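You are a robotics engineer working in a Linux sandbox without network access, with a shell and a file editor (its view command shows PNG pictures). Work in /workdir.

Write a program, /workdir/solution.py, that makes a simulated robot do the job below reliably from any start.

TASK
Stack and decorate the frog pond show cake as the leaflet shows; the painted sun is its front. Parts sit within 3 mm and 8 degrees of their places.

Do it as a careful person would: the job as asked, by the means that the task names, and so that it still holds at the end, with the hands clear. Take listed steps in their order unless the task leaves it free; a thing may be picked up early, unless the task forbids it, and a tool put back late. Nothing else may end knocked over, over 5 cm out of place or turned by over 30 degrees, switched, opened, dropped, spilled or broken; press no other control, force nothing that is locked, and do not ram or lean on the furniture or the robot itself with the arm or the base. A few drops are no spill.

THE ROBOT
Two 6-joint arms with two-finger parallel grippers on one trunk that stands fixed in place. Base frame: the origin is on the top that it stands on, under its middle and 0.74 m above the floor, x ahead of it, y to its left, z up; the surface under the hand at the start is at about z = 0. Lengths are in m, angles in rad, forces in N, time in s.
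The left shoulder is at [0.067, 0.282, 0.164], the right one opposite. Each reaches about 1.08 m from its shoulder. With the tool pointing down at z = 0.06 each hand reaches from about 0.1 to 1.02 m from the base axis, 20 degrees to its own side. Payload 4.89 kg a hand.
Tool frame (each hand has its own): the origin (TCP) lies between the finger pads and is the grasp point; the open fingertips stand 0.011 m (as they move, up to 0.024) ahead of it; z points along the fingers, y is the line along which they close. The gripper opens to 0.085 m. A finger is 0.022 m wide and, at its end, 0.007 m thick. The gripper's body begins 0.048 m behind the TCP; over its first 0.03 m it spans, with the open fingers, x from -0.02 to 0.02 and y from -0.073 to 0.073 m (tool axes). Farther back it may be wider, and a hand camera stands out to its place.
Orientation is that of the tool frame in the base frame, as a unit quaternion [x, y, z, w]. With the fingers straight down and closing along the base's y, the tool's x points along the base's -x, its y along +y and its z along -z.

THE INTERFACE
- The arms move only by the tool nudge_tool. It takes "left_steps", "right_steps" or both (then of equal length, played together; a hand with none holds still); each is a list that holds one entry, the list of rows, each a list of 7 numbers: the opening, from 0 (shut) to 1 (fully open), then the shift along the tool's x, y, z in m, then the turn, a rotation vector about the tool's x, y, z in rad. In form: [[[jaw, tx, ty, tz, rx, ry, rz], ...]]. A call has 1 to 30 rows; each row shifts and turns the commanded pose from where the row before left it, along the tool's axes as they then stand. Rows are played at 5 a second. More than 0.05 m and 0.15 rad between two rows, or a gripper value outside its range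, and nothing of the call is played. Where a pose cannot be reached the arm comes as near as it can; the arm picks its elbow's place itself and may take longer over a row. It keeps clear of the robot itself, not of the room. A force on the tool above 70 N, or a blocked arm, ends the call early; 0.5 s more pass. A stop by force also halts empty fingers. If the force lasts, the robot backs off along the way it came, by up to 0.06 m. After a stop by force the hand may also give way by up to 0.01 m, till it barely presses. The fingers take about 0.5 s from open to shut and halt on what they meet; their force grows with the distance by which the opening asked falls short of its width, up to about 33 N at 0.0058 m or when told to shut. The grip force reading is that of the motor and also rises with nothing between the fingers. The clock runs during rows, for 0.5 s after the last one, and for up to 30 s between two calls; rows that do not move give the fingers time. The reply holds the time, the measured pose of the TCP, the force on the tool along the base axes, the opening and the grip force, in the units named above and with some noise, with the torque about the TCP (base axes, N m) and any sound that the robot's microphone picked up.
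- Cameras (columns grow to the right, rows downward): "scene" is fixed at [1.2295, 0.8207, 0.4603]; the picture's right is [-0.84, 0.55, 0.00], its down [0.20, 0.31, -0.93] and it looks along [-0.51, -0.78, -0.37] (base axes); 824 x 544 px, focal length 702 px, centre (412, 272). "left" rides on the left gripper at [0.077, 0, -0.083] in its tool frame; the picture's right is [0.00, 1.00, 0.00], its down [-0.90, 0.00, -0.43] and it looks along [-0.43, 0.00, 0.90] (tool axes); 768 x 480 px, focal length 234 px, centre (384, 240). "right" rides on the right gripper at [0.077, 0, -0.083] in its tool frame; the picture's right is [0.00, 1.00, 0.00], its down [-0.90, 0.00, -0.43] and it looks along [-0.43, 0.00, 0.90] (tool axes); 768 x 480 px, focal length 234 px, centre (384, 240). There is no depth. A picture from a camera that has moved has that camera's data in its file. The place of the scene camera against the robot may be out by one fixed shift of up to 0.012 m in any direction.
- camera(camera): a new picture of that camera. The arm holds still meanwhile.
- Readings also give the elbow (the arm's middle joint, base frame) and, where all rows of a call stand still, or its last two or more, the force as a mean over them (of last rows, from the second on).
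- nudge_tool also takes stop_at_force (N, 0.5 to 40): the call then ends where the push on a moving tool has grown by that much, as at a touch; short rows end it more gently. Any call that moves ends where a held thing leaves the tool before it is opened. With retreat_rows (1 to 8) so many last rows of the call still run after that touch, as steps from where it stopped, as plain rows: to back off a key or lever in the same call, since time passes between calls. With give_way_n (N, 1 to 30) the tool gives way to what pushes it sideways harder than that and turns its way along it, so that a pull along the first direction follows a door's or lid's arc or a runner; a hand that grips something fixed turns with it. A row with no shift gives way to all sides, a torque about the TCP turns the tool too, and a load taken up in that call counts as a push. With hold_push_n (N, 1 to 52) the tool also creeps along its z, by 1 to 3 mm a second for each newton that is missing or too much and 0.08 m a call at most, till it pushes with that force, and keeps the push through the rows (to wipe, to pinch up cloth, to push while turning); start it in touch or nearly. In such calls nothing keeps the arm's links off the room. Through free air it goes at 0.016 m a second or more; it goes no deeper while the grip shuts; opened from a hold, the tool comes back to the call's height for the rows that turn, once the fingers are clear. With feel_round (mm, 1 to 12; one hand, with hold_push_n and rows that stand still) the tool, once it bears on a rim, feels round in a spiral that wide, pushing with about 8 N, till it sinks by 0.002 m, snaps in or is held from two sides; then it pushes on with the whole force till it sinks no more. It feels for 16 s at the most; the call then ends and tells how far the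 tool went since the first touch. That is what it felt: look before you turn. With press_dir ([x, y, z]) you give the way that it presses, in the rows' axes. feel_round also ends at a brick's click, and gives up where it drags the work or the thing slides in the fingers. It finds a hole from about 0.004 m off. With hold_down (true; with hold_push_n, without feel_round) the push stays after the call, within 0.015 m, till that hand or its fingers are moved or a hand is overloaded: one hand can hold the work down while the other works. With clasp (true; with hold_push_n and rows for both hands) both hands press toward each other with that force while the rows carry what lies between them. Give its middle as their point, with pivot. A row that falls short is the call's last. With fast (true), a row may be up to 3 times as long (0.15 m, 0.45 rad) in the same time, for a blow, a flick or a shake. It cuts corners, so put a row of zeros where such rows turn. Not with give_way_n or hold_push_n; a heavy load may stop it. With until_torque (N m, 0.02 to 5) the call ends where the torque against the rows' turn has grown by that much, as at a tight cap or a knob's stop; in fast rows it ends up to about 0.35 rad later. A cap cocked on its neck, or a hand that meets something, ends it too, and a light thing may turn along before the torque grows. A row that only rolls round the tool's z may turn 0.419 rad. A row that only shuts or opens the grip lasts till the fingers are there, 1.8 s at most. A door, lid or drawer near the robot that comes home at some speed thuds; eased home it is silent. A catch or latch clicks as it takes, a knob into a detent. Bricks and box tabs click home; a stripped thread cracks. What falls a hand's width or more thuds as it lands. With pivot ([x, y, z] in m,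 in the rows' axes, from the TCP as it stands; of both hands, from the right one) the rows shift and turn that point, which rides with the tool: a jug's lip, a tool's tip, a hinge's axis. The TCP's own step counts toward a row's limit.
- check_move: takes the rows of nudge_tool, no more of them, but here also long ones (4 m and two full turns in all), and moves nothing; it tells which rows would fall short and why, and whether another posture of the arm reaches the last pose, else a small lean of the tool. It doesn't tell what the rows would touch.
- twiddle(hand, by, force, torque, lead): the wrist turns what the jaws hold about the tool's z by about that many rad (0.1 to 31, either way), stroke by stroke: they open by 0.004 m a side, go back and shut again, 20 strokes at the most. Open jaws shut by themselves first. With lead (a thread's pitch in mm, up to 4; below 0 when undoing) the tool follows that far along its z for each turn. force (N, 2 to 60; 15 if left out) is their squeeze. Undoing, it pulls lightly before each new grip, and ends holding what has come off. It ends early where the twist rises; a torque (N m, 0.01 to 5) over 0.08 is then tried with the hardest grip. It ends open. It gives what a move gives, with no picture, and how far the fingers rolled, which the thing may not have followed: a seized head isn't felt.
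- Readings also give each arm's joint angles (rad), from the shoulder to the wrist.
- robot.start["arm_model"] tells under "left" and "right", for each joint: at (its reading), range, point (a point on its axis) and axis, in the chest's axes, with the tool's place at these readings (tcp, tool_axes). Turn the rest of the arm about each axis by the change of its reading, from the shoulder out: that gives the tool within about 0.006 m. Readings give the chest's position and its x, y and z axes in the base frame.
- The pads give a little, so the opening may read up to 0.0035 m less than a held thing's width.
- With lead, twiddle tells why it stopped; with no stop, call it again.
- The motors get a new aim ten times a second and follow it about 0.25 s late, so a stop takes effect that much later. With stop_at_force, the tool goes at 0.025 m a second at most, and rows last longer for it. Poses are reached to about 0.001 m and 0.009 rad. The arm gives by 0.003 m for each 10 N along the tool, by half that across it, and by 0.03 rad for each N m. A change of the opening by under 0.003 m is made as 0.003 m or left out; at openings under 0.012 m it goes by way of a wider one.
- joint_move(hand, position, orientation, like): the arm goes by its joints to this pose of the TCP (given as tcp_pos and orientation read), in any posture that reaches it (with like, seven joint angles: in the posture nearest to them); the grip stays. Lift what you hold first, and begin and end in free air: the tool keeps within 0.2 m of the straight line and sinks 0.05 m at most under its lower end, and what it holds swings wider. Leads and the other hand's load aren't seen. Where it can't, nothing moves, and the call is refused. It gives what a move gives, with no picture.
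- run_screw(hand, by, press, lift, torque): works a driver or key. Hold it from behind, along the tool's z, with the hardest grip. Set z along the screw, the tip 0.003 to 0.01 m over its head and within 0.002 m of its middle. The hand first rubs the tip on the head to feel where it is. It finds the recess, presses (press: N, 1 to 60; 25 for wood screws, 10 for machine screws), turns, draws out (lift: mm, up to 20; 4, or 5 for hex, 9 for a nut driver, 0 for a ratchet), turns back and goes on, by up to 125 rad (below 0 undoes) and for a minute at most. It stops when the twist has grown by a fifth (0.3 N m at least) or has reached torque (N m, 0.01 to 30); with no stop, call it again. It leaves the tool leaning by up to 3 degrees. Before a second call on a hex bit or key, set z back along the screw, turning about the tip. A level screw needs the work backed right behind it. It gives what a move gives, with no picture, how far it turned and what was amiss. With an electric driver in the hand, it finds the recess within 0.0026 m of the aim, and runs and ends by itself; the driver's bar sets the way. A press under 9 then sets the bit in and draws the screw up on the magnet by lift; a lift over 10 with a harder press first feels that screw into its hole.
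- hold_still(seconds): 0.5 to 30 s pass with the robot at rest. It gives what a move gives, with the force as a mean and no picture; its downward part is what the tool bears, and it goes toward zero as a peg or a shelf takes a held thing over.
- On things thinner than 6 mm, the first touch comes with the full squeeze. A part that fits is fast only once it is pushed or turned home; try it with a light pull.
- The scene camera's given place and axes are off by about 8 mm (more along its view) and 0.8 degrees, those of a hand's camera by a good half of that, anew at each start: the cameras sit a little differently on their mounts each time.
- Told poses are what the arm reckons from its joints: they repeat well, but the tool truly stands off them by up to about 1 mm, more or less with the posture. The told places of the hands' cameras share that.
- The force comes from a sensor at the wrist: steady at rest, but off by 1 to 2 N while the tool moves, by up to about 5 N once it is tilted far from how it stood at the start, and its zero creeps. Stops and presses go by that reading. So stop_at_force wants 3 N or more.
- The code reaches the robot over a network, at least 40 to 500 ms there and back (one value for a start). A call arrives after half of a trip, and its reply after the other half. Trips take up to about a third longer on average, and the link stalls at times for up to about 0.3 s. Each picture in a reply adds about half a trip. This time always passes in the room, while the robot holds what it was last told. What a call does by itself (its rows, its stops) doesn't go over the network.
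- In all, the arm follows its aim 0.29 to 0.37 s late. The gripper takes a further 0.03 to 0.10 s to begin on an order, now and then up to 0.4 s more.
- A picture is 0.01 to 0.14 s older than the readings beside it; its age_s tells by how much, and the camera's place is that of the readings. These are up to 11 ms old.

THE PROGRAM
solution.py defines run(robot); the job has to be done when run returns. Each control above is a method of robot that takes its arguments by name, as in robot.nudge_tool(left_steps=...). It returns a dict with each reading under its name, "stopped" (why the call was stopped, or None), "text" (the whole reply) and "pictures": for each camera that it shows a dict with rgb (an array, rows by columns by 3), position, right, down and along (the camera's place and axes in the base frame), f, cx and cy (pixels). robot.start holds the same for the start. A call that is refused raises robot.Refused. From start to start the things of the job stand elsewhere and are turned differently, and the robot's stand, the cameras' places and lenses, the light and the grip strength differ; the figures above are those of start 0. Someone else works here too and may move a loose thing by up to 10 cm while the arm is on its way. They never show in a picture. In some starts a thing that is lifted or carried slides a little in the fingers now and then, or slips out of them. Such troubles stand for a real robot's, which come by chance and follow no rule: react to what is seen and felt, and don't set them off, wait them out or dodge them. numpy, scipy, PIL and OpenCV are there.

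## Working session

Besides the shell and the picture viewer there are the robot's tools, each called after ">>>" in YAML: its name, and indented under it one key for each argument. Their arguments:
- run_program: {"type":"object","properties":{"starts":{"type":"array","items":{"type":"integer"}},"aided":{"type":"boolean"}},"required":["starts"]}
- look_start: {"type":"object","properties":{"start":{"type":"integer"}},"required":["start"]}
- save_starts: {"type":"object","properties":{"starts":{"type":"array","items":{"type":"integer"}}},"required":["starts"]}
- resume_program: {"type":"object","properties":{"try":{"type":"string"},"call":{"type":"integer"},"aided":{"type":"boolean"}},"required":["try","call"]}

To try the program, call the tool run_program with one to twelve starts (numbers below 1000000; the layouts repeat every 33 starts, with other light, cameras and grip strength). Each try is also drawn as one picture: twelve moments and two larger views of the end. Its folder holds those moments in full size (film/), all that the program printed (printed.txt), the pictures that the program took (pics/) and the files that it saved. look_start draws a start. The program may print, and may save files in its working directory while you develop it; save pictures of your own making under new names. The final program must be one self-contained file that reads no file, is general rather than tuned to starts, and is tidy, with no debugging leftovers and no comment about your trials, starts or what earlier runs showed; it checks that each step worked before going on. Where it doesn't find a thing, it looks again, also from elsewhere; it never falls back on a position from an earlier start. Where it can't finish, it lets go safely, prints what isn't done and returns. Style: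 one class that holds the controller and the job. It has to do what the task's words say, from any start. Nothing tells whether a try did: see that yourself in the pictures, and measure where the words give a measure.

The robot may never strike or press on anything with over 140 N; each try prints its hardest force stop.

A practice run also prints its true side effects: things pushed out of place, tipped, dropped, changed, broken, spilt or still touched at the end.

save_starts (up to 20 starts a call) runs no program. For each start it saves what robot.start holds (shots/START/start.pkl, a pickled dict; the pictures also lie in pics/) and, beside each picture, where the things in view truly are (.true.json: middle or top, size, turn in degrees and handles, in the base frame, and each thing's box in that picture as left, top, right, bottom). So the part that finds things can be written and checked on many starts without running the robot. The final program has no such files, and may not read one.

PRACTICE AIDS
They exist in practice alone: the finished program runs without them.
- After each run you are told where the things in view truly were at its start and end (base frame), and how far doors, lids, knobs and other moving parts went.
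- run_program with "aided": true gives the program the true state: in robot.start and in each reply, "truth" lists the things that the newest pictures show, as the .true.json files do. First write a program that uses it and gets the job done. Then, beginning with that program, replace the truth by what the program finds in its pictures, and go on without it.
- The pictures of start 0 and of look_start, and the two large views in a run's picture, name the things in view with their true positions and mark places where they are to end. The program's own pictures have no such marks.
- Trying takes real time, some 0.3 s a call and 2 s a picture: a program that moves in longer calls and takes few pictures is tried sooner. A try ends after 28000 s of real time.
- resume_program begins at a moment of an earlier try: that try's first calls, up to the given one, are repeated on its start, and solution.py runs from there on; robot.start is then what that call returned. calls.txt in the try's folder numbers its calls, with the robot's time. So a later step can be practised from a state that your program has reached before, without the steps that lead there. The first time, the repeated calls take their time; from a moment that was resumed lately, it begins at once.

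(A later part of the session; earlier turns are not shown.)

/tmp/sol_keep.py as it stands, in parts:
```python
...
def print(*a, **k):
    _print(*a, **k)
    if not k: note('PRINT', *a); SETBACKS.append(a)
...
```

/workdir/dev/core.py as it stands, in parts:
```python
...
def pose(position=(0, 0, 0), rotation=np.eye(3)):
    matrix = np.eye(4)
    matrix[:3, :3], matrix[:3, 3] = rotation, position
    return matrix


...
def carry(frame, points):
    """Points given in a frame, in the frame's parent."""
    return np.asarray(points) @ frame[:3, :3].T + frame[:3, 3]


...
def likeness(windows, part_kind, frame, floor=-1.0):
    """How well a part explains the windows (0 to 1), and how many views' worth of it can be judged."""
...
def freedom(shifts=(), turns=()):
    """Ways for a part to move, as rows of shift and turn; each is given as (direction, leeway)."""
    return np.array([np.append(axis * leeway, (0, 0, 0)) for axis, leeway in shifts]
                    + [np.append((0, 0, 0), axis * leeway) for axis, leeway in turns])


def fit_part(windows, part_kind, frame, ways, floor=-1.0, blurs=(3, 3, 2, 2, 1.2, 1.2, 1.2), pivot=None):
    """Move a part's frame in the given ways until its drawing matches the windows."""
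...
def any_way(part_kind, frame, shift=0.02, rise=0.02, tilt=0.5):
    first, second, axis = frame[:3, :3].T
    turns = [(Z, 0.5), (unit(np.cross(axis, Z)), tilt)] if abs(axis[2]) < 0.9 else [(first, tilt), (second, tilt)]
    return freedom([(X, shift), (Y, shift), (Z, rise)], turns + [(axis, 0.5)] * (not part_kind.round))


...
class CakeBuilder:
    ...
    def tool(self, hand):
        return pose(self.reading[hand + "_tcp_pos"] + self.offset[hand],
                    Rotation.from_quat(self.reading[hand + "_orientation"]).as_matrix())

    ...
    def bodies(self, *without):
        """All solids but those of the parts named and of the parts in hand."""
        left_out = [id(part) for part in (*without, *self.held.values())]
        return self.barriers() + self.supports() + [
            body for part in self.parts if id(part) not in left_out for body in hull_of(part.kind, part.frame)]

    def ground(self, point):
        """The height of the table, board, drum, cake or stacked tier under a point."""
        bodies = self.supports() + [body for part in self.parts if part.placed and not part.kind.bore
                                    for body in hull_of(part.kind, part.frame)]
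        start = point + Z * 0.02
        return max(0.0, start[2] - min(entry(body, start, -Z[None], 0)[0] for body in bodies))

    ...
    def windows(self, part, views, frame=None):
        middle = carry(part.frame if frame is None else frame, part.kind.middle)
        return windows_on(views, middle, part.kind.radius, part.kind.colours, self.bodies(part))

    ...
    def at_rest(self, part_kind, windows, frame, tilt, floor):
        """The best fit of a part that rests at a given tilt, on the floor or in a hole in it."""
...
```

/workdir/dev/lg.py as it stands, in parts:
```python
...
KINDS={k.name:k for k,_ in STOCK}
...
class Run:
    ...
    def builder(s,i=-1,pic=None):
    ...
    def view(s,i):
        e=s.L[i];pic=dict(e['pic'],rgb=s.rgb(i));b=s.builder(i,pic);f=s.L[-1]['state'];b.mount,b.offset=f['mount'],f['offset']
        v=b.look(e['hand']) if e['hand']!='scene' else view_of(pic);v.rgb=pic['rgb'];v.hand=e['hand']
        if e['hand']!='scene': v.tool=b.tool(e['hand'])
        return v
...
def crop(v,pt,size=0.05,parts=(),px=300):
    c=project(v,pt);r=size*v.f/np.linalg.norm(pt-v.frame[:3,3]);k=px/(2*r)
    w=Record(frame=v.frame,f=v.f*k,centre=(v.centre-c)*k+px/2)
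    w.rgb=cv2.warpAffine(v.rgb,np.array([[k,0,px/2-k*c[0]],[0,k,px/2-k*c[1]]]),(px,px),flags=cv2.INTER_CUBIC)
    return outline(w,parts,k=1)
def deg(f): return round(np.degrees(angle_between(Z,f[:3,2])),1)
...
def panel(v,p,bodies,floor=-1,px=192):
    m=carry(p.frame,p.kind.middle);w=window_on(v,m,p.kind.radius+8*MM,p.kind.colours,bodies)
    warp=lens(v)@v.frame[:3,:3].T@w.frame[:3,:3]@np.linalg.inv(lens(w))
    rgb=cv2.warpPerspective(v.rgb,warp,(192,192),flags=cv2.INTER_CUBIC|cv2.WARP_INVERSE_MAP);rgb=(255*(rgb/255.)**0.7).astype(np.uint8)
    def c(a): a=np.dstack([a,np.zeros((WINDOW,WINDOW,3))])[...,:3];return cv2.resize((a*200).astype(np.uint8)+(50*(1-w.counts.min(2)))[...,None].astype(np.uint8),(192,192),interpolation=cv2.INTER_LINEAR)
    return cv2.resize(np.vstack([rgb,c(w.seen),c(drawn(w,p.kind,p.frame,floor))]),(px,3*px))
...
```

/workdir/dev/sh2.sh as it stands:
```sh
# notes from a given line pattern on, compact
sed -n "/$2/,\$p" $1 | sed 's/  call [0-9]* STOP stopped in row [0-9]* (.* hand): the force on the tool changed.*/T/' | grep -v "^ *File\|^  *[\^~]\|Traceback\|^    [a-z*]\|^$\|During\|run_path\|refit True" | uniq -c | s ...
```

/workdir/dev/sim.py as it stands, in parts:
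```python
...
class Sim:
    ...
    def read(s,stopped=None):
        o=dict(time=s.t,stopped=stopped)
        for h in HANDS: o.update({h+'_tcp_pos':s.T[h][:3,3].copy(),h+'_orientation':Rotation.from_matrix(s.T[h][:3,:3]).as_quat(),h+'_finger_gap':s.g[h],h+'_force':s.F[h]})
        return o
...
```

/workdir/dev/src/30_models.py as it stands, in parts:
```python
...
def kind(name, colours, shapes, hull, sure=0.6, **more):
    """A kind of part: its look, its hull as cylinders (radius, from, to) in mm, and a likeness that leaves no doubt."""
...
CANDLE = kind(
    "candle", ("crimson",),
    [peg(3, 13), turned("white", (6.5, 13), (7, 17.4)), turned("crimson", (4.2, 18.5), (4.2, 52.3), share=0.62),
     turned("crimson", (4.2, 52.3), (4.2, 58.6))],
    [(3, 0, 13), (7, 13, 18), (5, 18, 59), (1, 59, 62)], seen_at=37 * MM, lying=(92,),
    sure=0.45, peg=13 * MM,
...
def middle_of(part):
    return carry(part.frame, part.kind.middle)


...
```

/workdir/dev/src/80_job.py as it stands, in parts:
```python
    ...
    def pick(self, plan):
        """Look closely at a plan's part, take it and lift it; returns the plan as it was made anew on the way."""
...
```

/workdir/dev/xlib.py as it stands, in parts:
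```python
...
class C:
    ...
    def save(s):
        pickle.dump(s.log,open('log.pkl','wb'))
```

>>> run_program:
  starts: [112,115,135,111,104,105,84,91]

```text
start 112: the program ran to its end; ended at 1299 s after 554 calls; force stops 0; side effects: none; picture: runs/028_start112/film.png
truly, at the start (base frame, m): show cake base middle [0.758, 0.033, 0.041], turned 87.0 degrees; middle cake tier middle [0.726, -0.327, 0.047], turned 125.0 degrees; small cake tier middle [0.92, -0.33, 0.023], turned -87.0 degrees; cake candle middle [0.876, -0.187, 0.043], turned 90.0 degrees; cake candle middle [0.876, -0.133, 0.043], turned 90.0 degrees; cake candle middle [0.822, -0.187, 0.043], turned 90.0 degrees; cake candle middle [0.822, -0.133, 0.043], turned 90.0 degrees; cake pillar middle [0.967, -0.191, 0.034], turned -65.0 degrees; cake pillar middle [0.561, -0.157, 0.034], turned -6.0 degrees; cake pillar middle [0.928, -0.141, 0.034], turned 176.0 degrees; cake pillar middle [0.649, -0.185, 0.034], turned 131.0 degrees; sugar lily pad middle [0.948, 0.158, 0.014], turned 136.0 degrees; sugar lily pad middle [0.764, 0.177, 0.014], turned 151.0 degrees; sugar lily pad middle [0.641, 0.3, 0.014], turned 47.0 degrees; sugar water lily middle [0.981, 0.347, 0.018], turned 73.0 degrees; sugar water lily middle [0.786, 0.304, 0.025], turned -35.0 degrees
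truly, at the end (base frame, m): show cake base middle [0.758, 0.033, 0.041], turned 87.0 degrees; middle cake tier middle [0.759, 0.034, 0.171], turned 178.0 degrees; small cake tier middle [0.759, 0.035, 0.209], turned -75.0 degrees; cake candle middle [0.798, 0.033, 0.204], turned 42.0 degrees; cake candle middle [0.719, 0.036, 0.204], turned 57.0 degrees; cake candle middle [0.76, 0.074, 0.204], turned 118.0 degrees; cake candle middle [0.757, -0.005, 0.204], turned 132.0 degrees; cake pillar middle [0.785, 0.004, 0.098], turned -67.0 degrees; cake pillar middle [0.731, 0.062, 0.098], turned -9.0 degrees; cake pillar middle [0.788, 0.06, 0.098], turned 174.0 degrees; cake pillar middle [0.729, 0.007, 0.098], turned 128.0 degrees; sugar lily pad middle [0.833, 0.053, 0.078], turned 79.0 degrees; sugar lily pad middle [0.762, 0.11, 0.078], turned 91.0 degrees; sugar lily pad middle [0.8, -0.032, 0.078], turned 103.0 degrees; sugar water lily middle [0.83, 0.006, 0.082], turned 41.0 degrees; sugar water lily middle [0.806, 0.093, 0.082], turned -52.0 degrees
setback: the lily pad is not where it was
setback: the lily pad is not where it was

start 115: the program ran to its end; ended at 1376 s after 750 calls; force stops 0; side effects: none; picture: runs/028_start115/film.png
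truly, at the start (base frame, m): show cake base middle [0.735, 0.055, 0.041], turned 90.0 degrees; middle cake tier middle [0.678, -0.304, 0.047], turned 68.0 degrees; small cake tier middle [0.89, -0.32, 0.023], turned 44.0 degrees; cake candle middle [0.905, -0.178, 0.043], turned 91.0 degrees; cake candle middle [0.904, -0.124, 0.043], turned 91.0 degrees; cake candle middle [0.851, -0.179, 0.043], turned 91.0 degrees; cake candle middle [0.85, -0.125, 0.043], turned 91.0 degrees; cake pillar middle [0.837, -0.263, 0.01], turned -166.0 degrees; cake pillar middle [0.733, -0.422, 0.034], turned 128.0 degrees; cake pillar middle [0.616, -0.159, 0.034], turned 25.0 degrees; cake pillar middle [0.585, -0.066, 0.034], turned -104.0 degrees; sugar lily pad middle [0.904, -0.003, 0.014], turned -108.0 degrees; sugar lily pad middle [0.607, 0.429, 0.009], turned -38.0 degrees; sugar lily pad middle [0.928, 0.12, 0.014], turned 81.0 degrees; sugar water lily middle [0.579, 0.053, 0.018], turned 54.0 degrees; sugar water lily middle [0.886, 0.212, 0.018], turned 171.0 degrees
truly, at the end (base frame, m): show cake base middle [0.735, 0.056, 0.041], turned 90.0 degrees; middle cake tier middle [0.736, 0.055, 0.171], turned 0.0 degrees; small cake tier middle [0.736, 0.054, 0.209], turned 45.0 degrees; cake candle middle [0.736, 0.095, 0.204], turned 136.0 degrees; cake candle middle [0.696, 0.054, 0.204], turned 61.0 degrees; cake candle middle [0.776, 0.054, 0.204], turned 46.0 degrees; cake candle middle [0.736, 0.014, 0.204], turned 121.0 degrees; cake pillar middle [0.707, 0.027, 0.098], turned 119.0 degrees; cake pillar middle [0.763, 0.027, 0.098], turned 159.0 degrees; cake pillar middle [0.707, 0.083, 0.098], turned 24.0 degrees; cake pillar middle [0.763, 0.083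, 0.098], turned -104.0 degrees; sugar lily pad middle [0.781, -0.006, 0.078], turned -76.0 degrees; sugar lily pad middle [0.734, 0.132, 0.078], turned -45.0 degrees; sugar lily pad middle [0.807, 0.08, 0.078], turned 100.0 degrees; sugar water lily middle [0.808, 0.032, 0.082], turned 68.0 degrees; sugar water lily middle [0.735, -0.021, 0.082], turned 172.0 degrees
setback: the hole was not found

start 135: the program ran to its end; ended at 2103 s after 1000 calls; force stops 0; side effects: none; picture: runs/028_start135/film.png
truly, at the start (base frame, m): show cake base middle [0.783, 0.048, 0.041], turned 90.0 degrees; middle cake tier middle [0.597, -0.305, 0.047], turned -159.0 degrees; small cake tier middle [0.756, -0.286, 0.023], turned -160.0 degrees; cake candle middle [0.853, -0.181, 0.043], turned 86.0 degrees; cake candle middle [0.857, -0.127, 0.043], turned 86.0 degrees; cake candle middle [0.799, -0.177, 0.043], turned 86.0 degrees; cake candle middle [0.803, -0.123, 0.043], turned 86.0 degrees; cake pillar middle [0.906, -0.259, 0.034], turned -68.0 degrees; cake pillar middle [0.632, 0.096, 0.034], turned 12.0 degrees; cake pillar middle [0.978, -0.044, 0.034], turned -36.0 degrees; cake pillar middle [0.689, -0.256, 0.01], turned 1.0 degrees; sugar lily pad middle [0.595, 0.407, 0.014], turned -147.0 degrees; sugar lily pad middle [0.727, 0.479, 0.014], turned -149.0 degrees; sugar lily pad middle [0.853, 0.493, 0.014], turned 72.0 degrees; sugar water lily middle [0.88, 0.411, 0.023], turned 171.0 degrees; sugar water lily middle [0.65, 0.253, 0.018], turned 161.0 degrees
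truly, at the end (base frame, m): show cake base middle [0.783, 0.048, 0.041], turned 90.0 degrees; middle cake tier middle [0.782, 0.049, 0.171], turned -180.0 degrees; small cake tier middle [0.782, 0.048, 0.209], turned -160.0 degrees; cake candle middle [0.822, 0.049, 0.204], turned 41.0 degrees; cake candle middle [0.857, -0.127, 0.043], turned 86.0 degrees; cake candle middle [0.799, -0.177, 0.043], turned 86.0 degrees; cake candle middle [0.782, 0.088, 0.204], turned 27.0 degrees; cake pillar middle [0.755, 0.076, 0.098], turned -68.0 degrees; cake pillar middle [0.811, 0.076, 0.098], turned 12.0 degrees; cake pillar middle [0.811, 0.02, 0.098], turned -19.0 degrees; cake pillar middle [0.755, 0.021, 0.098], turned -150.0 degrees; sugar lily pad middle [0.856, 0.071, 0.078], turned 175.0 degrees; sugar lily pad middle [0.783, 0.125, 0.078], turned 177.0 degrees; sugar lily pad middle [0.828, -0.014, 0.078], turned -49.0 degrees; sugar water lily middle [0.856, 0.024, 0.082], turned 166.0 degrees; sugar water lily middle [0.828, 0.11, 0.082], turned -1.0 degrees
setback: a part has been moved
setback: the right hand was stopped: stopped in row 4 (right hand): the held thing left the tool; the commanded pose is now the measured one
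setback: there is no grip on the frog
setback: the hole was not found
setback: the hole was not found
setback: the frog can not be placed with this grip
setback: the frog can not be placed with this grip
^^^^^^^^^^^^^^^^^^^^^^^^^^^^^^^^^^^^^^^^^^^^^^^^^^
  File "solution.py", line 2327, in f
    if s.b.reading['time'] > 2100 or len(SETBACKS) > 11: raise RuntimeError('practice cap')
                                                         ^^^^^^^^^^^^^^^^^^^^^^^^^^^^^^^^^^
RuntimeError: practice cap

start 111: the program ran to its end; ended at 1239 s after 560 calls; force stops 0; side effects: none; picture: runs/028_start111/film.png
truly, at the start (base frame, m): show cake base middle [0.733, 0.057, 0.041], turned 90.0 degrees; middle cake tier middle [0.726, -0.322, 0.047], turned -13.0 degrees; small cake tier middle [0.944, -0.071, 0.023], turned 4.0 degrees; cake candle middle [0.852, -0.206, 0.043], turned 85.0 degrees; cake candle middle [0.856, -0.152, 0.043], turned 85.0 degrees; cake candle middle [0.798, -0.201, 0.043], turned 85.0 degrees; cake candle middle [0.802, -0.147, 0.043], turned 85.0 degrees; cake pillar middle [0.831, -0.392, 0.034], turned 173.0 degrees; cake pillar middle [0.927, -0.289, 0.034], turned -94.0 degrees; cake pillar middle [0.577, -0.071, 0.034], turned -102.0 degrees; cake pillar middle [0.613, -0.175, 0.034], turned 129.0 degrees; sugar lily pad middle [0.844, 0.459, 0.014], turned -168.0 degrees; sugar lily pad middle [0.91, 0.297, 0.014], turned -177.0 degrees; sugar lily pad middle [0.564, 0.328, 0.014], turned -82.0 degrees; sugar water lily middle [0.928, 0.413, 0.018], turned -110.0 degrees; sugar water lily middle [0.704, 0.471, 0.018], turned 180.0 degrees
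truly, at the end (base frame, m): show cake base middle [0.733, 0.057, 0.041], turned 90.0 degrees; middle cake tier middle [0.734, 0.056, 0.171], turned 0.0 degrees; small cake tier middle [0.734, 0.055, 0.209], turned 4.0 degrees; cake candle middle [0.774, 0.055, 0.204], turned 39.0 degrees; cake candle middle [0.734, 0.095, 0.204], turned 129.0 degrees; cake candle middle [0.69, 0.054, 0.204], turned 42.0 degrees; cake pillar middle [0.706, 0.029, 0.098], turned 174.0 degrees; cake pillar middle [0.762, 0.029, 0.098], turned -94.0 degrees; cake pillar middle [0.761, 0.085, 0.098], turned -103.0 degrees; cake pillar middle [0.706, 0.085, 0.098], turned 129.0 degrees; sugar lily pad middle [0.779, -0.006, 0.078], turned -123.0 degrees; sugar lily pad middle [0.807, 0.081, 0.078], turned 168.0 degrees; sugar lily pad middle [0.733, 0.134, 0.078], turned -94.0 degrees; sugar water lily middle [0.779, 0.119, 0.082], turned -166.0 degrees; sugar water lily middle [0.806, 0.033, 0.082], turned 165.0 degrees; sugar water lily middle [0.734, -0.02, 0.082], turned 75.0 degrees
setback: the part bears too early
setback: the frog is not where it was

start 104: the program ran to its end; ended at 1159 s after 488 calls; force stops 0; side effects: none; picture: runs/028_start104/film.png
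truly, at the start (base frame, m): show cake base middle [0.785, 0.055, 0.041], turned 90.0 degrees; middle cake tier middle [0.723, -0.366, 0.047], turned -128.0 degrees; small cake tier middle [0.935, -0.274, 0.023], turned -82.0 degrees; cake candle middle [0.842, -0.172, 0.043], turned 90.0 degrees; cake candle middle [0.842, -0.118, 0.043], turned 90.0 degrees; cake candle middle [0.788, -0.172, 0.043], turned 90.0 degrees; cake candle middle [0.788, -0.118, 0.043], turned 90.0 degrees; cake pillar middle [0.931, -0.207, 0.034], turned 101.0 degrees; cake pillar middle [0.953, -0.037, 0.034], turned 14.0 degrees; cake pillar middle [0.595, 0.054, 0.034], turned -42.0 degrees; cake pillar middle [0.519, -0.14, 0.034], turned 84.0 degrees; sugar lily pad middle [0.812, 0.475, 0.014], turned -13.0 degrees; sugar lily pad middle [0.622, 0.151, 0.014], turned 47.0 degrees; sugar lily pad middle [0.607, 0.437, 0.014], turned -176.0 degrees; sugar water lily middle [0.639, 0.28, 0.018], turned 165.0 degrees; sugar water lily middle [0.981, 0.196, 0.018], turned -45.0 degrees
truly, at the end (base frame, m): show cake base middle [0.785, 0.055, 0.041], turned 90.0 degrees; middle cake tier middle [0.784, 0.056, 0.171], turned 0.0 degrees; small cake tier middle [0.785, 0.056, 0.209], turned -83.0 degrees; cake candle middle [0.824, 0.055, 0.204], turned 45.0 degrees; cake candle middle [0.744, 0.056, 0.204], turned 60.0 degrees; cake candle middle [0.785, 0.096, 0.204], turned 0.0 degrees; cake candle middle [0.784, 0.016, 0.204], turned 120.0 degrees; cake pillar middle [0.813, 0.027, 0.098], turned 100.0 degrees; cake pillar middle [0.813, 0.083, 0.098], turned 13.0 degrees; cake pillar middle [0.757, 0.083, 0.098], turned -43.0 degrees; cake pillar middle [0.756, 0.027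, 0.098], turned 84.0 degrees; sugar lily pad middle [0.83, -0.007, 0.078], turned -133.0 degrees; sugar lily pad middle [0.858, 0.079, 0.078], turned 47.0 degrees; sugar lily pad middle [0.785, 0.132, 0.078], turned -161.0 degrees; sugar water lily middle [0.786, -0.022, 0.082], turned 147.0 degrees; sugar water lily middle [0.83, 0.117, 0.082], turned -104.0 degrees

start 105: the program ran to its end; ended at 1083 s after 490 calls; force stops 0; side effects: none; picture: runs/028_start105/film.png
truly, at the start (base frame, m): show cake base middle [0.781, 0.056, 0.041], turned 93.0 degrees; middle cake tier middle [0.603, -0.342, 0.047], turned 91.0 degrees; small cake tier middle [0.81, -0.3, 0.023], turned 93.0 degrees; cake candle middle [0.826, -0.187, 0.043], turned 90.0 degrees; cake candle middle [0.826, -0.133, 0.043], turned 90.0 degrees; cake candle middle [0.772, -0.187, 0.043], turned 90.0 degrees; cake candle middle [0.772, -0.133, 0.043], turned 90.0 degrees; cake pillar middle [0.927, -0.204, 0.034], turned -131.0 degrees; cake pillar middle [0.939, -0.095, 0.034], turned 90.0 degrees; cake pillar middle [0.742, -0.251, 0.034], turned -86.0 degrees; cake pillar middle [0.554, 0.039, 0.034], turned 160.0 degrees; sugar lily pad middle [0.855, 0.434, 0.014], turned -173.0 degrees; sugar lily pad middle [0.947, 0.245, 0.014], turned -39.0 degrees; sugar lily pad middle [0.708, 0.462, 0.014], turned 147.0 degrees; sugar water lily middle [0.597, 0.29, 0.018], turned -82.0 degrees; sugar water lily middle [0.899, 0.491, 0.018], turned 64.0 degrees
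truly, at the end (base frame, m): show cake base middle [0.781, 0.056, 0.041], turned 93.0 degrees; middle cake tier middle [0.78, 0.055, 0.171], turned -177.0 degrees; small cake tier middle [0.78, 0.054, 0.209], turned 95.0 degrees; cake candle middle [0.82, 0.057, 0.204], turned 48.0 degrees; cake candle middle [0.782, 0.015, 0.204], turned 123.0 degrees; cake candle middle [0.779, 0.094, 0.204], turned 17.0 degrees; cake candle middle [0.74, 0.053, 0.204], turned 63.0 degrees; cake pillar middle [0.81, 0.029, 0.098], turned -128.0 degrees; cake pillar middle [0.808, 0.085, 0.098], turned 93.0 degrees; cake pillar middle [0.754, 0.026, 0.098], turned -84.0 degrees; cake pillar middle [0.752, 0.082, 0.098], turned 162.0 degrees; sugar lily pad middle [0.777, 0.133, 0.078], turned 157.0 degrees; sugar lily pad middle [0.853, 0.083, 0.078], turned -22.0 degrees; sugar lily pad middle [0.83, -0.004, 0.078], turned 30.0 degrees; sugar water lily middle [0.785, -0.022, 0.082], turned -96.0 degrees; sugar water lily middle [0.855, 0.036, 0.082], turned 63.0 degrees

start 84: the program ran to its end; ended at 1211 s after 514 calls; force stops 0; side effects: none; picture: runs/028_start84/film.png
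truly, at the start (base frame, m): show cake base middle [0.785, 0.055, 0.041], turned 90.0 degrees; middle cake tier middle [0.637, -0.34, 0.047], turned -128.0 degrees; small cake tier middle [0.91, -0.274, 0.023], turned 91.0 degrees; cake candle middle [0.842, -0.193, 0.043], turned 91.0 degrees; cake candle middle [0.841, -0.139, 0.043], turned 91.0 degrees; cake candle middle [0.788, -0.194, 0.043], turned 91.0 degrees; cake candle middle [0.787, -0.14, 0.043], turned 91.0 degrees; cake pillar middle [0.94, -0.068, 0.034], turned -82.0 degrees; cake pillar middle [0.63, -0.025, 0.034], turned -15.0 degrees; cake pillar middle [0.628, 0.049, 0.034], turned -18.0 degrees; cake pillar middle [0.944, -0.211, 0.034], turned 157.0 degrees; sugar lily pad middle [0.632, 0.114, 0.014], turned 4.0 degrees; sugar lily pad middle [0.96, 0.377, 0.014], turned 85.0 degrees; sugar lily pad middle [0.92, 0.492, 0.014], turned 27.0 degrees; sugar water lily middle [0.881, 0.17, 0.018], turned 88.0 degrees; sugar water lily middle [0.999, 0.243, 0.018], turned -143.0 degrees
truly, at the end (base frame, m): show cake base middle [0.785, 0.055, 0.041], turned 90.0 degrees; middle cake tier middle [0.784, 0.055, 0.171], turned -90.0 degrees; small cake tier middle [0.784, 0.055, 0.209], turned 91.0 degrees; cake candle middle [0.823, 0.055, 0.204], turned 45.0 degrees; cake candle middle [0.743, 0.055, 0.204], turned 110.0 degrees; cake candle middle [0.784, 0.015, 0.204], turned 121.0 degrees; cake candle middle [0.784, 0.094, 0.204], turned 46.0 degrees; cake pillar middle [0.812, 0.083, 0.098], turned -82.0 degrees; cake pillar middle [0.757, 0.082, 0.098], turned -17.0 degrees; cake pillar middle [0.813, 0.027, 0.098], turned 157.0 degrees; sugar lily pad middle [0.858, 0.079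, 0.078], turned -8.0 degrees; sugar lily pad middle [0.83, -0.008, 0.078], turned 11.0 degrees; sugar lily pad middle [0.786, 0.132, 0.078], turned -4.0 degrees; sugar water lily middle [0.831, 0.117, 0.082], turned 74.0 degrees; sugar water lily middle [0.858, 0.031, 0.082], turned -128.0 degrees; sugar water lily middle [0.785, -0.022, 0.082], turned -11.0 degrees
setback: the water lily is not where it was

start 91: the program ran to its end; ended at 1100 s after 518 calls; force stops 0; side effects: none; picture: runs/028_start91/film.png
truly, at the start (base frame, m): show cake base middle [0.648, 0.049, 0.041], turned -179.0 degrees; middle cake tier middle [0.714, -0.337, 0.047], turned -102.0 degrees; small cake tier middle [0.858, -0.302, 0.023], turned -67.0 degrees; cake candle middle [0.771, -0.195, 0.043], turned 88.0 degrees; cake candle middle [0.773, -0.141, 0.043], turned 88.0 degrees; cake candle middle [0.717, -0.193, 0.043], turned 88.0 degrees; cake candle middle [0.719, -0.139, 0.043], turned 88.0 degrees; cake pillar middle [0.846, 0.06, 0.034], turned -176.0 degrees; cake pillar middle [0.504, -0.265, 0.034], turned -132.0 degrees; cake pillar middle [0.841, -0.155, 0.034], turned 14.0 degrees; cake pillar middle [0.892, -0.2, 0.034], turned -77.0 degrees; sugar lily pad middle [0.488, 0.38, 0.014], turned 105.0 degrees; sugar lily pad middle [0.753, 0.21, 0.014], turned -26.0 degrees; sugar lily pad middle [0.78, 0.462, 0.014], turned 84.0 degrees; sugar water lily middle [0.808, 0.12, 0.018], turned -111.0 degrees; sugar water lily middle [0.541, 0.448, 0.018], turned 26.0 degrees
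truly, at the end (base frame, m): show cake base middle [0.648, 0.049, 0.041], turned -179.0 degrees; middle cake tier middle [0.649, 0.049, 0.171], turned -179.0 degrees; small cake tier middle [0.649, 0.049, 0.209], turned -66.0 degrees; cake candle middle [0.689, 0.049, 0.204], turned 75.0 degrees; cake candle middle [0.649, 0.009, 0.204], turned 134.0 degrees; cake candle middle [0.648, 0.088, 0.204], turned 149.0 degrees; cake candle middle [0.609, 0.048, 0.204], turned 74.0 degrees; cake pillar middle [0.62, 0.077, 0.098], turned -162.0 degrees; cake pillar middle [0.62, 0.021, 0.098], turned -132.0 degrees; cake pillar middle [0.676, 0.077, 0.098], turned 15.0 degrees; cake pillar middle [0.676, 0.021, 0.098], turned -76.0 degrees; sugar lily pad middle [0.709, 0.096, 0.078], turned 106.0 degrees; sugar lily pad middle [0.622, 0.122, 0.078], turned -25.0 degrees; sugar lily pad middle [0.571, 0.048, 0.078], turned 86.0 degrees; sugar water lily middle [0.67, 0.123, 0.082], turned 175.0 degrees; sugar water lily middle [0.584, 0.093, 0.082], turned -48.0 degrees
setback: the right hand was stopped: stopped in row 4 (right hand): the held thing left the tool; the commanded pose is now the measured one
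```

```bash
cd /workdir/dev; sh sh2.sh ../runs/028_start111/notes.txt "PICK.*small tier" 70; echo ======; sh sh2.sh ../runs/028_start135/notes.txt "PICK.*small tier" 90
```

```text
PICK 385-396 pic83 right small tier [944.4 -72.    0. ] 0.0 sc 0.93 lean 30 spin 150 gap 54.1 Fz 0.6
  grip pic84 [ 0.1 -0.4  0.2] [-0.  0.  0.] sc 0.92
  aim True [-0.3 -1.1 -0.1]
  in [-0.2 -0.   0.1] F [-0.1  1.   3.9] calls 6
  conf True pic85 0.66 [0. 0. 0.] cake t 902
CHOOSE left frog [881.3 237.5  11.7] 4.5 cost 0.76 cake cpu 120
      2 FORGET 410 pic86 frog [881.3 237.5  11.7] 0.79
PRINT setback: the frog is not where it was
SEARCH 415 pic88 missing [] t 920
CHOOSE left frog [886.8 236.5  16.8] 87.9 cost 14.07 TABLE cpu 125
PICK 415-426 pic90 left frog [886.8 236.1  19.4] 93.3 sc 0.91 lean 120 spin 45 gap 33.9 Fz -1.2
  aim True [0. 0. 0.]
CHOOSE left frog [682.5 497.9  15.2] 75.0 cost 1.51 cake cpu 129
PICK 432-440 pic93 left frog [682.8 499.1  18.9] 93.0 sc 0.9 lean 45 spin 46 gap 34.6 Fz 1.3
  grip pic94 [ 0.4 -1.1  0.4] [ 0.2 -0.  -0.2] sc 0.91
  aim True [0.6 1.  0. ]
T;  in [-0.3  0.3  0.8] F [-2.6 -0.2  5.4] calls 6
  conf True pic95 0.91 [-0.2 -0.1  0.4] cake t 1007
CHOOSE right candle [ 852.1 -204.7   12.5] 2.0 cost 0.75 cake cpu 134
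PICK 452-461 pic97 right candle [ 852.6 -205.9   11.6] 0.0 sc 0.7 lean 10 spin 90 gap 9.9 Fz 0.8
  grip pic98 [ 0.1 -0.2  0.3] [ 0. -0. -0.] sc 0.65
  aim True [-0.7 -0.6 -0. ]
  grip pic99 [0. 0. 0.] [0. 0. 0.] sc 0.65
  in [ 2.5  0.5 -0.8] F [-0.4  0.9  3.2] calls 17
  conf True pic102 0.75 [-0.3  0.   1.7] cake t 1076
CHOOSE right candle [ 797.7 -199.8   12.7] 1.8 cost 0.7 cake cpu 141
PICK 487-498 pic104 right candle [ 798.6 -201.3   11.6] 0.0 sc 0.69 lean 10 spin 90 gap 9.9 Fz 0.4
  grip pic105 [ 0.1 -0.1  0.4] [ 0. -0. -0.] sc 0.66
  aim True [ 1.8  0.3 -0. ]
T;  in [ 0.1  0.1 -0.8] F [-0.4  1.   2.1] calls 7
  conf True pic107 0.71 [-0. -0.  0.] cake t 1133
CHOOSE right candle [ 857.1 -151.7   13. ] 1.2 cost 0.34 cake cpu 150
PICK 513-521 pic109 right candle [ 857.4 -151.8   11.6] 0.0 sc 0.7 lean 0 spin 90 gap 9.9 Fz 0.2
  grip pic110 [-0.   0.   1.7] [ 0. -0.  0.] sc 0.67
  aim True [ 0.   0.4 -0. ]
T;  in [-0.2  0.  -1.7] F [-0.4  0.7  1.6] calls 7
  conf True pic111 0.64 [0. 0. 0.] cake t 1177
CHOOSE right candle [ 802.9 -146.9   13.2] 0.7 cost 0.29 cake cpu 157
PICK 533-543 pic113 right candle [ 809.2 -136.7   11.7] 11.7 sc 0.71 lean 0 spin 90 gap 9.9 Fz 0.3
  grip pic114 [-0.  -0.  -0.3] [ 0.  0. -0.] sc 0.63
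  aim True [ 0.1 -1.6 -0. ]
  in [-0.9  0.5 -1.5] F [-1.8  0.8  2.2] calls 6
  conf True pic117 0.36 [-0. -0.  0.] cake t 1233
cpu 162 sim 1238.7 calls 560 pics 119
======
PICK 483-491 pic93 right small tier [ 755.2 -286.1    0. ] 0.0 sc 0.95 lean 15 spin 90 gap 54.9 Fz -0.8
  grip pic94 [0.1 0.2 0.3] [-0.1 -0.   0. ] sc 0.95
  aim True [-0.6  0.1 -0.1]
  in [-0.3 -0.2 -0.2] F [0.6 0.7 2.6] calls 6
  conf True pic95 0.84 [0. 0. 0.] cake t 1120
CHOOSE left frog [929.4 384.8  11.4] 4.0 cost 23.07 BOARD cpu 134
PRINT setback: there is no grip on the frog
CHOOSE left frog [937.3 387.4  14.5] 90.5 cost 14.47 TABLE cpu 139
PICK 506-514 pic98 left frog [935.6 386.1  19.1] 93.3 sc 0.73 lean 120 spin 163 gap 33.9 Fz -0.4
  aim True [0. 0. 0.]
CHOOSE left frog [871.5 533.1  15.2] 75.0 cost 4.39 BOARD cpu 148
PICK 521-532 pic101 left frog [870.8 523.4   3.4] 77.4 sc 0.68 lean 30 spin 166 gap 34.5 Fz -2.1
  grip pic102 [-1.1 -0.7 -1.9] [ 0.  0. -0.] sc 0.67
  aim True [0.3 0.7 0.1]
36T;PRINT setback: the hole was not found
  grip pic103 [0.1 0.7 0.2] [-0.  0.  0.] sc 0.67
  aim True [-0.  -0.3 -0.1]
34T;PRINT setback: the hole was not found
  grip pic104 [ 15.8  -5.3 -39.2] [ -0.   87.2 -17.3] sc 0.5
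  aim True [0.4 0.4 0.4]
      2 PRINT setback: the frog can not be placed with this grip
FORGET 897 pic104 frog [868.1 502.5  42.5] 0.5
FORGET 905 pic108 frog [870.5 525.9  16.2] 0.63
SEARCH 905 pic108 missing [] t 1838
CHOOSE left frog [869.8 526.5  18.7] 94.3 cost 5.99 BOARD cpu 173
PICK 905-915 pic110 left frog [868.8 525.8  20.3] 97.5 sc 0.75 lean 60 spin -14 gap 33.9 Fz -2.1
  grip pic111 [ 0.9  1.  -0.5] [-0.  -0.  -0.1] sc 0.93
  aim True [-0.5  1.8 -0.4]
  in [ 0.3 -0.  -0.4] F [-2.9 -3.6  4.7] calls 6
  conf True pic112 0.9 [ 0.2 -0.   0. ] BOARD t 1900
CHOOSE left frog [773.3 316.7  12.8] 0.0 cost 0.78 cake cpu 179
PICK 927-938 pic114 left frog [773.5 315.   12.8] 0.0 sc 0.97 lean 0 spin -60 gap 33.9 Fz -1.4
  grip pic115 [-0.  -0.   4.7] [-0.1  0.  -0. ] sc 0.95
  aim True [ 0.5 -0.5  0. ]
  in [-0.1 -0.6 -0.4] F [-1.2 -0.3  1.9] calls 6
  conf True pic116 0.97 [-0.3  0.5  0. ] cake t 1950
CHOOSE right candle [ 852.4 -180.2   12.5] 0.6 cost 3.39 cake cpu 185
PICK 950-960 pic118 right candle [ 852.  -180.5   12. ] 0.0 sc 0.71 lean 20 spin 90 gap 9.9 Fz 0.5
  grip pic119 [ 0.1 -0.   0.2] [ 0. -0. -0.] sc 0.66
  aim True [-0.4  0.7 -0.1]
  in [0.5 0.  0.1] F [ 1.2 -0.1  2.9] calls 6
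  conf True pic122 0.76 [0. 0. 0.] cake t 2008
CHOOSE left candle [ 801.7 -122.3   12.3] 0.4 cost 2.53 cake cpu 215
PICK 975-987 pic124 left candle [ 802.3 -122.7   12. ] 0.0 sc 0.61 lean 25 spin 90 gap 9.9 Fz -0.6
  grip pic125 [-0.3 -0.  -0.6] [-0. -0.  0.] sc 0.59
  aim True [0.6 0.2 0. ]
  in [ 0.1 -0.1  0.5] F [-1.3 -0.7  2.7] calls 6
  conf True pic126 0.54 [-0. -0.  0.] cake t 2096
CHOOSE right candle [ 798.  -175.9   12.3] 0.7 cost 0.47 cake cpu 227
        **{hand + "_steps": [[[float(value) for value in (jaw, *row)] for row in rows]]}, **options)
RuntimeError: practice cap
PRINT ^^^^^^^^^^^^^^^^^^^^^^^^^^^^^^^^^^^^^^^^^^^^^^^^^^
RuntimeError: practice cap
cpu 227 sim 2102.7 calls 1000 pics 128
```

View /workdir/runs/028_start111/film.png

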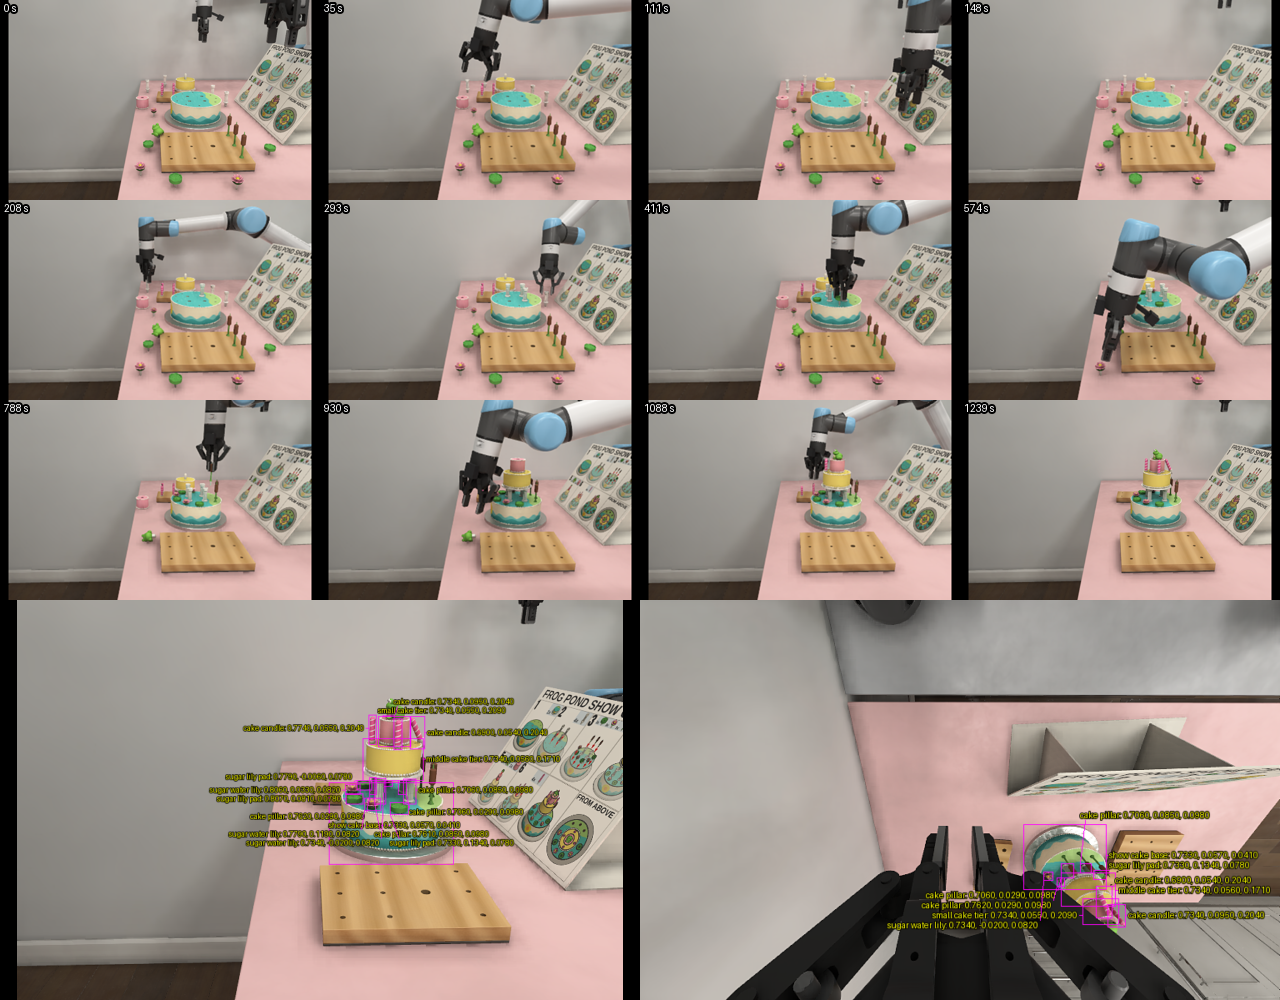

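```bash
cd /workdir/dev; python - <<'EOF'
from lg import *
r=Run('028_start111');ims=[]
for i in (112,113,114,115,116,117):
    v=r.view(i);b=r.builder(i);h=v.hand;p=b.held[h]
    if p: p.frame=v.tool@p.in_hand
    else:
        b2=r.builder(i+1); p=[q for q in b2.parts if q.kind is CANDLE and not q.placed] ; p=p[0] if p else [q for q in b.parts if q.kind is CANDLE and not q.placed][0]
    pt=carry(p.frame,p.kind.middle); print(i,p.frame[:3,3],deg(p.frame),v.tool[:3,:3].round(2).tolist())
    ims.append(np.vstack([crop(v,pt,0.055,[],300),crop(v,pt,0.055,[p],300)]))
f=sorted(glob.glob(r.dir+'/film/*'));print(f[-4:])
im=np.array(Image.open([x for x in f if 'scene' in x or 1][11]).convert('RGB'));print(im.shape)
Image.fromarray(np.hstack(ims)).save('/workdir/v/a.png')
EOF
```

```text
112 [ 0.8083 -0.1382  0.0138] 10.6 [[-0.48, -0.88, -0.0], [-0.88, 0.48, 0.0], [-0.0, 0.0, -1.0]]
113 [ 0.8092 -0.1367  0.0117] 11.7 [[-0.5, -0.86, 0.09], [-0.85, 0.51, 0.16], [-0.18, 0.01, -0.98]]
114 [0.6961 0.0561 0.2262] 0.3 [[-0.97, -0.25, -0.0], [-0.25, 0.97, 0.01], [-0.0, 0.01, -1.0]]
115 [0.6952 0.054  0.18  ] 0.0 [[-0.97, -0.25, 0.0], [-0.25, 0.97, 0.0], [-0.0, 0.0, -1.0]]
116 [0.6958 0.0539 0.1782] 0.0 [[-0.22, -0.98, 0.0], [-0.98, 0.22, 0.0], [-0.0, 0.0, -1.0]]
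117 [0.6958 0.0539 0.1782] 0.0 [[-0.58, 0.81, -0.0], [0.81, 0.58, 0.0], [0.0, -0.0, -1.0]]
['/workdir/runs/028_start111/film/08_788s.png', '/workdir/runs/028_start111/film/09_930s.png', '/workdir/runs/028_start111/film/10_1088s.png', '/workdir/runs/028_start111/film/11_1239s.png']
(400, 640, 3)
```

View /workdir/v/a.png

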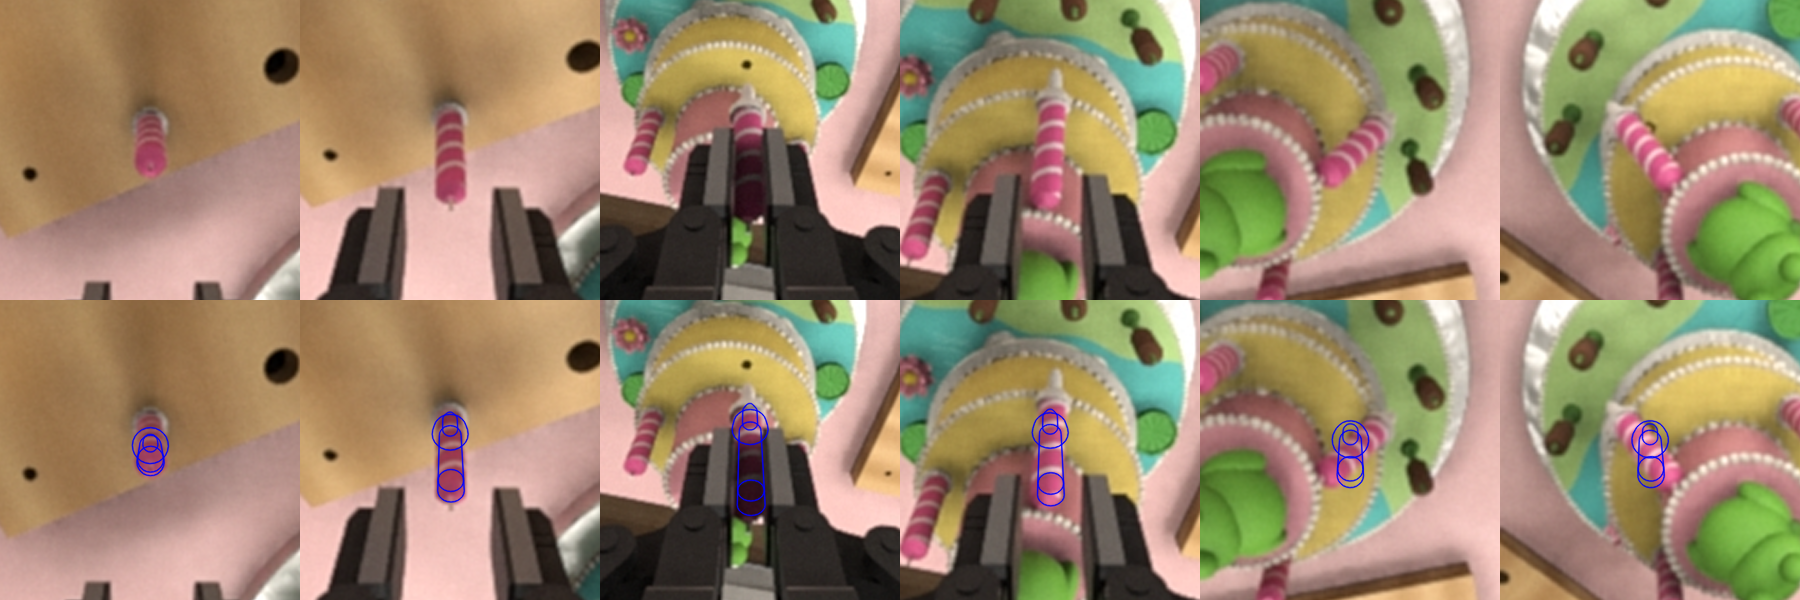

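```bash
cd /workdir/dev; cat > g3.py <<'EOF'
from lg import *
r=Run('028_start111')
for idx in ([112],[112,113]):
    b=r.builder(idx[-1]); b.mount,b.offset=r.L[-1]['state']['mount'],r.L[-1]['state']['offset']
    views=[r.view(i) for i in idx]
    p=[q for q in b.parts if q.kind is CANDLE and not q.placed][0]; k=p.kind
    start=p.frame; W=b.windows(p,views,start); floor=b.ground(carry(start,Z*k.seen_at))
    print('start',start[:3,3],deg(start),'floor',floor,likeness(W,k,start,floor))
    free=fit_part(W,k,start,any_way(k,start,rise=0.003,tilt=0.15),floor); print('free',free[:3,3],deg(free),likeness(W,k,free,floor))
    for f in (free,start):
        rest=b.at_rest(k,W,f,0,floor); print('rest',rest[:3,3],likeness(W,k,rest,floor))
    t=pose((0.802,-0.147,0.012)); print('true',likeness(W,k,t,floor))
    q=Record(kind=k,frame=t)
    print([carry(bb.frame,h[:3]).round(4) for bb in b.boards[1:] for h in bb.holes][4:])
Image.fromarray(np.hstack([panel(v,q,b.bodies(p),floor) for v in views])).save('/workdir/v/a.png')
EOF
python g3.py
```

```text
start [ 0.8029 -0.1469  0.0132] 0.7 floor 0.024631771077050127 (np.float32(0.6333503), np.float32(1.0))
free [ 0.8083 -0.1382  0.0138] 10.6 (np.float32(0.86531425), np.float32(1.0))
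rest [ 0.8039 -0.1465  0.0116] (np.float32(0.66320705), np.float32(1.0))
rest [ 0.8039 -0.1465  0.0116] (np.float32(0.6714403), np.float32(1.0))
true (np.float32(0.5078188), np.float32(1.0))
[array([ 0.7978, -0.2021,  0.0246]), array([ 0.8025, -0.1483,  0.0246]), array([ 0.8516, -0.2068,  0.0246]), array([ 0.8563, -0.153 ,  0.0246])]
start [ 0.8083 -0.1382  0.0138] 10.6 floor 0.02463177107705023 (np.float32(0.67770165), np.float32(2.0))
free [ 0.8092 -0.1367  0.0117] 11.7 (np.float32(0.7056886), np.float32(2.0))
rest [ 0.8038 -0.1467  0.0116] (np.float32(0.6417766), np.float32(2.0))
rest [ 0.8038 -0.1467  0.0116] (np.float32(0.64165246), np.float32(2.0))
true (np.float32(0.51038694), np.float32(2.0))
[array([ 0.7978, -0.2021,  0.0246]), array([ 0.8025, -0.1483,  0.0246]), array([ 0.8516, -0.2068,  0.0246]), array([ 0.8563, -0.153 ,  0.0246])]
```

View /workdir/v/a.png

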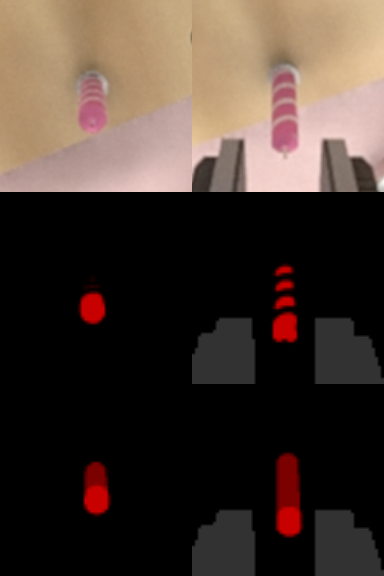

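```bash
cd /workdir/dev; cat > g4.py <<'EOF'
from lg import *
import re
from multiprocessing import Pool
def job(d):
    out=[]
    try: r=Run(os.path.basename(d))
    except Exception: return out
    L=r.L
    for n,l in enumerate(open(d+'/notes.txt').read().split('\n')):
        m=re.match(r'PICK \S+ pic(\d+) (\w+) ([a-z ]+)\[',l)
        if m: pick=m
        m=re.match(r'  conf (\w+) pic(\d+) ([\d.]+) \[(.*)\] cake',l)
        if not m: continue
        j=i=int(m[2])
        while 'confirm' in L[i-1]['by']: i-=1
        if 'confirm' not in L[i]['by']: continue
        b=r.builder(i); b.mount,b.offset=L[-1]['state']['mount'],L[-1]['state']['offset']
        k=KINDS[pick[3].strip()]; views=[r.view(x) for x in range(i,j+1)]
        c=[q for q in b.parts if q.kind is k and not q.placed]
        if not c: continue
        p=min(c,key=lambda q:np.linalg.norm(middle_of(q)-views[0].tool[:3,3])); seat=p.frame
        floor=seat[2,3]+k.peg*bool(k.bore); W=b.windows(p,views)
        if not W: continue
        f=fit_part(W,k,seat,freedom([(X,0.0004),(Y,0.0004),(Z,0.004)],[(Z,0.2)]*(not k.round)),floor); s0,jd=likeness(W,k,f,floor)
        g=fit_part(W,k,f,any_way(k,f,0.005,0.003,0.2),floor); s1=likeness(W,k,g,floor)[0]
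        out.append((d[-12:],j,k.name,len(views),s0,s1,deg(g),np.linalg.norm(carry(g,k.middle)-carry(seat,k.middle))*1e3,jd,m[1]))
    return out
ds=sorted(glob.glob('/workdir/runs/02[2-8]_start*'))
with Pool(2) as P: R=sum(P.map(job,ds),[])
pickle.dump(R,open('g4.pkl','wb'))
for nm in KINDS:
    A=np.array([x[3:8] for x in R if x[2]==nm]); print(nm,len(A),'sure',KINDS[nm].sure,'s0 pct',np.percentile(A[:,1],(0,2,10,50)).round(2),'gain pct',np.percentile(A[:,2]-A[:,1],(50,90,98,100)).round(2),'views>1',(A[:,0]>1).mean().round(2))
for x in R:
    if x[5]-x[4]>0.12 or x[4]<KINDS[x[2]].sure: print(x[0],x[1],x[2],'n',x[3],'s %.2f %.2f tilt %.0f off %.1f judged %.1f'%x[4:9],x[9])
EOF
export OMP_NUM_THREADS=1 OPENBLAS_NUM_THREADS=1; time python g4.py | cut -c1-140
```

```text
middle tier 39 sure 0.6 s0 pct [0.75 0.76 0.85 0.89] gain pct [-0.    0.01  0.03  0.06] views>1 0.0
small tier 39 sure 0.6 s0 pct [0.59 0.59 0.64 0.8 ] gain pct [0.   0.04 0.06 0.08] views>1 0.03
bulrush 117 sure 0.42 s0 pct [0.63 0.69 0.73 0.8 ] gain pct [0.02 0.05 0.06 0.06] views>1 0.0
candle 147 sure 0.45 s0 pct [0.37 0.53 0.57 0.65] gain pct [0.01 0.04 0.08 0.24] views>1 0.33
pillar 160 sure 0.72 s0 pct [0.64 0.73 0.78 0.93] gain pct [0.01 0.02 0.03 0.05] views>1 0.01
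water lily 119 sure 0.55 s0 pct [0.46 0.53 0.61 0.66] gain pct [0.01 0.02 0.03 0.12] views>1 0.08
lily pad 120 sure 0.75 s0 pct [0.9  0.93 0.94 0.96] gain pct [0.02 0.03 0.04 0.07] views>1 0.18
frog 38 sure 0.68 s0 pct [0.7  0.83 0.9  0.94] gain pct [0.   0.01 0.04 0.05] views>1 0.03
/025_start75 62 water lily n 1 s 0.50 0.62 tilt 14 off 1.1 judged 0.8 True
/025_start76 88 small tier n 1 s 0.59 0.59 tilt 18 off 25.7 judged 1.0 True
/025_start77 56 water lily n 1 s 0.46 0.46 tilt 10 off 1.0 judged 1.0 True
026_start100 93 candle n 2 s 0.56 0.74 tilt 10 off 4.2 judged 1.0 True
/026_start85 62 water lily n 1 s 0.50 0.55 tilt 4 off 1.2 judged 1.0 True
/026_start97 81 small tier n 1 s 0.59 0.62 tilt 7 off 27.4 judged 1.0 True
027_start102 31 pillar n 1 s 0.64 0.64 tilt 8 off 4.0 judged 0.4 True
027_start103 89 small tier n 1 s 0.59 0.62 tilt 8 off 26.3 judged 1.0 True
/027_start89 39 pillar n 2 s 0.67 0.67 tilt 0 off 0.7 judged 1.9 True
028_start111 117 candle n 3 s 0.37 0.61 tilt 23 off 3.5 judged 3.0 True
real	0m37.295s
user	1m2.752s
sys	0m1.721s
```

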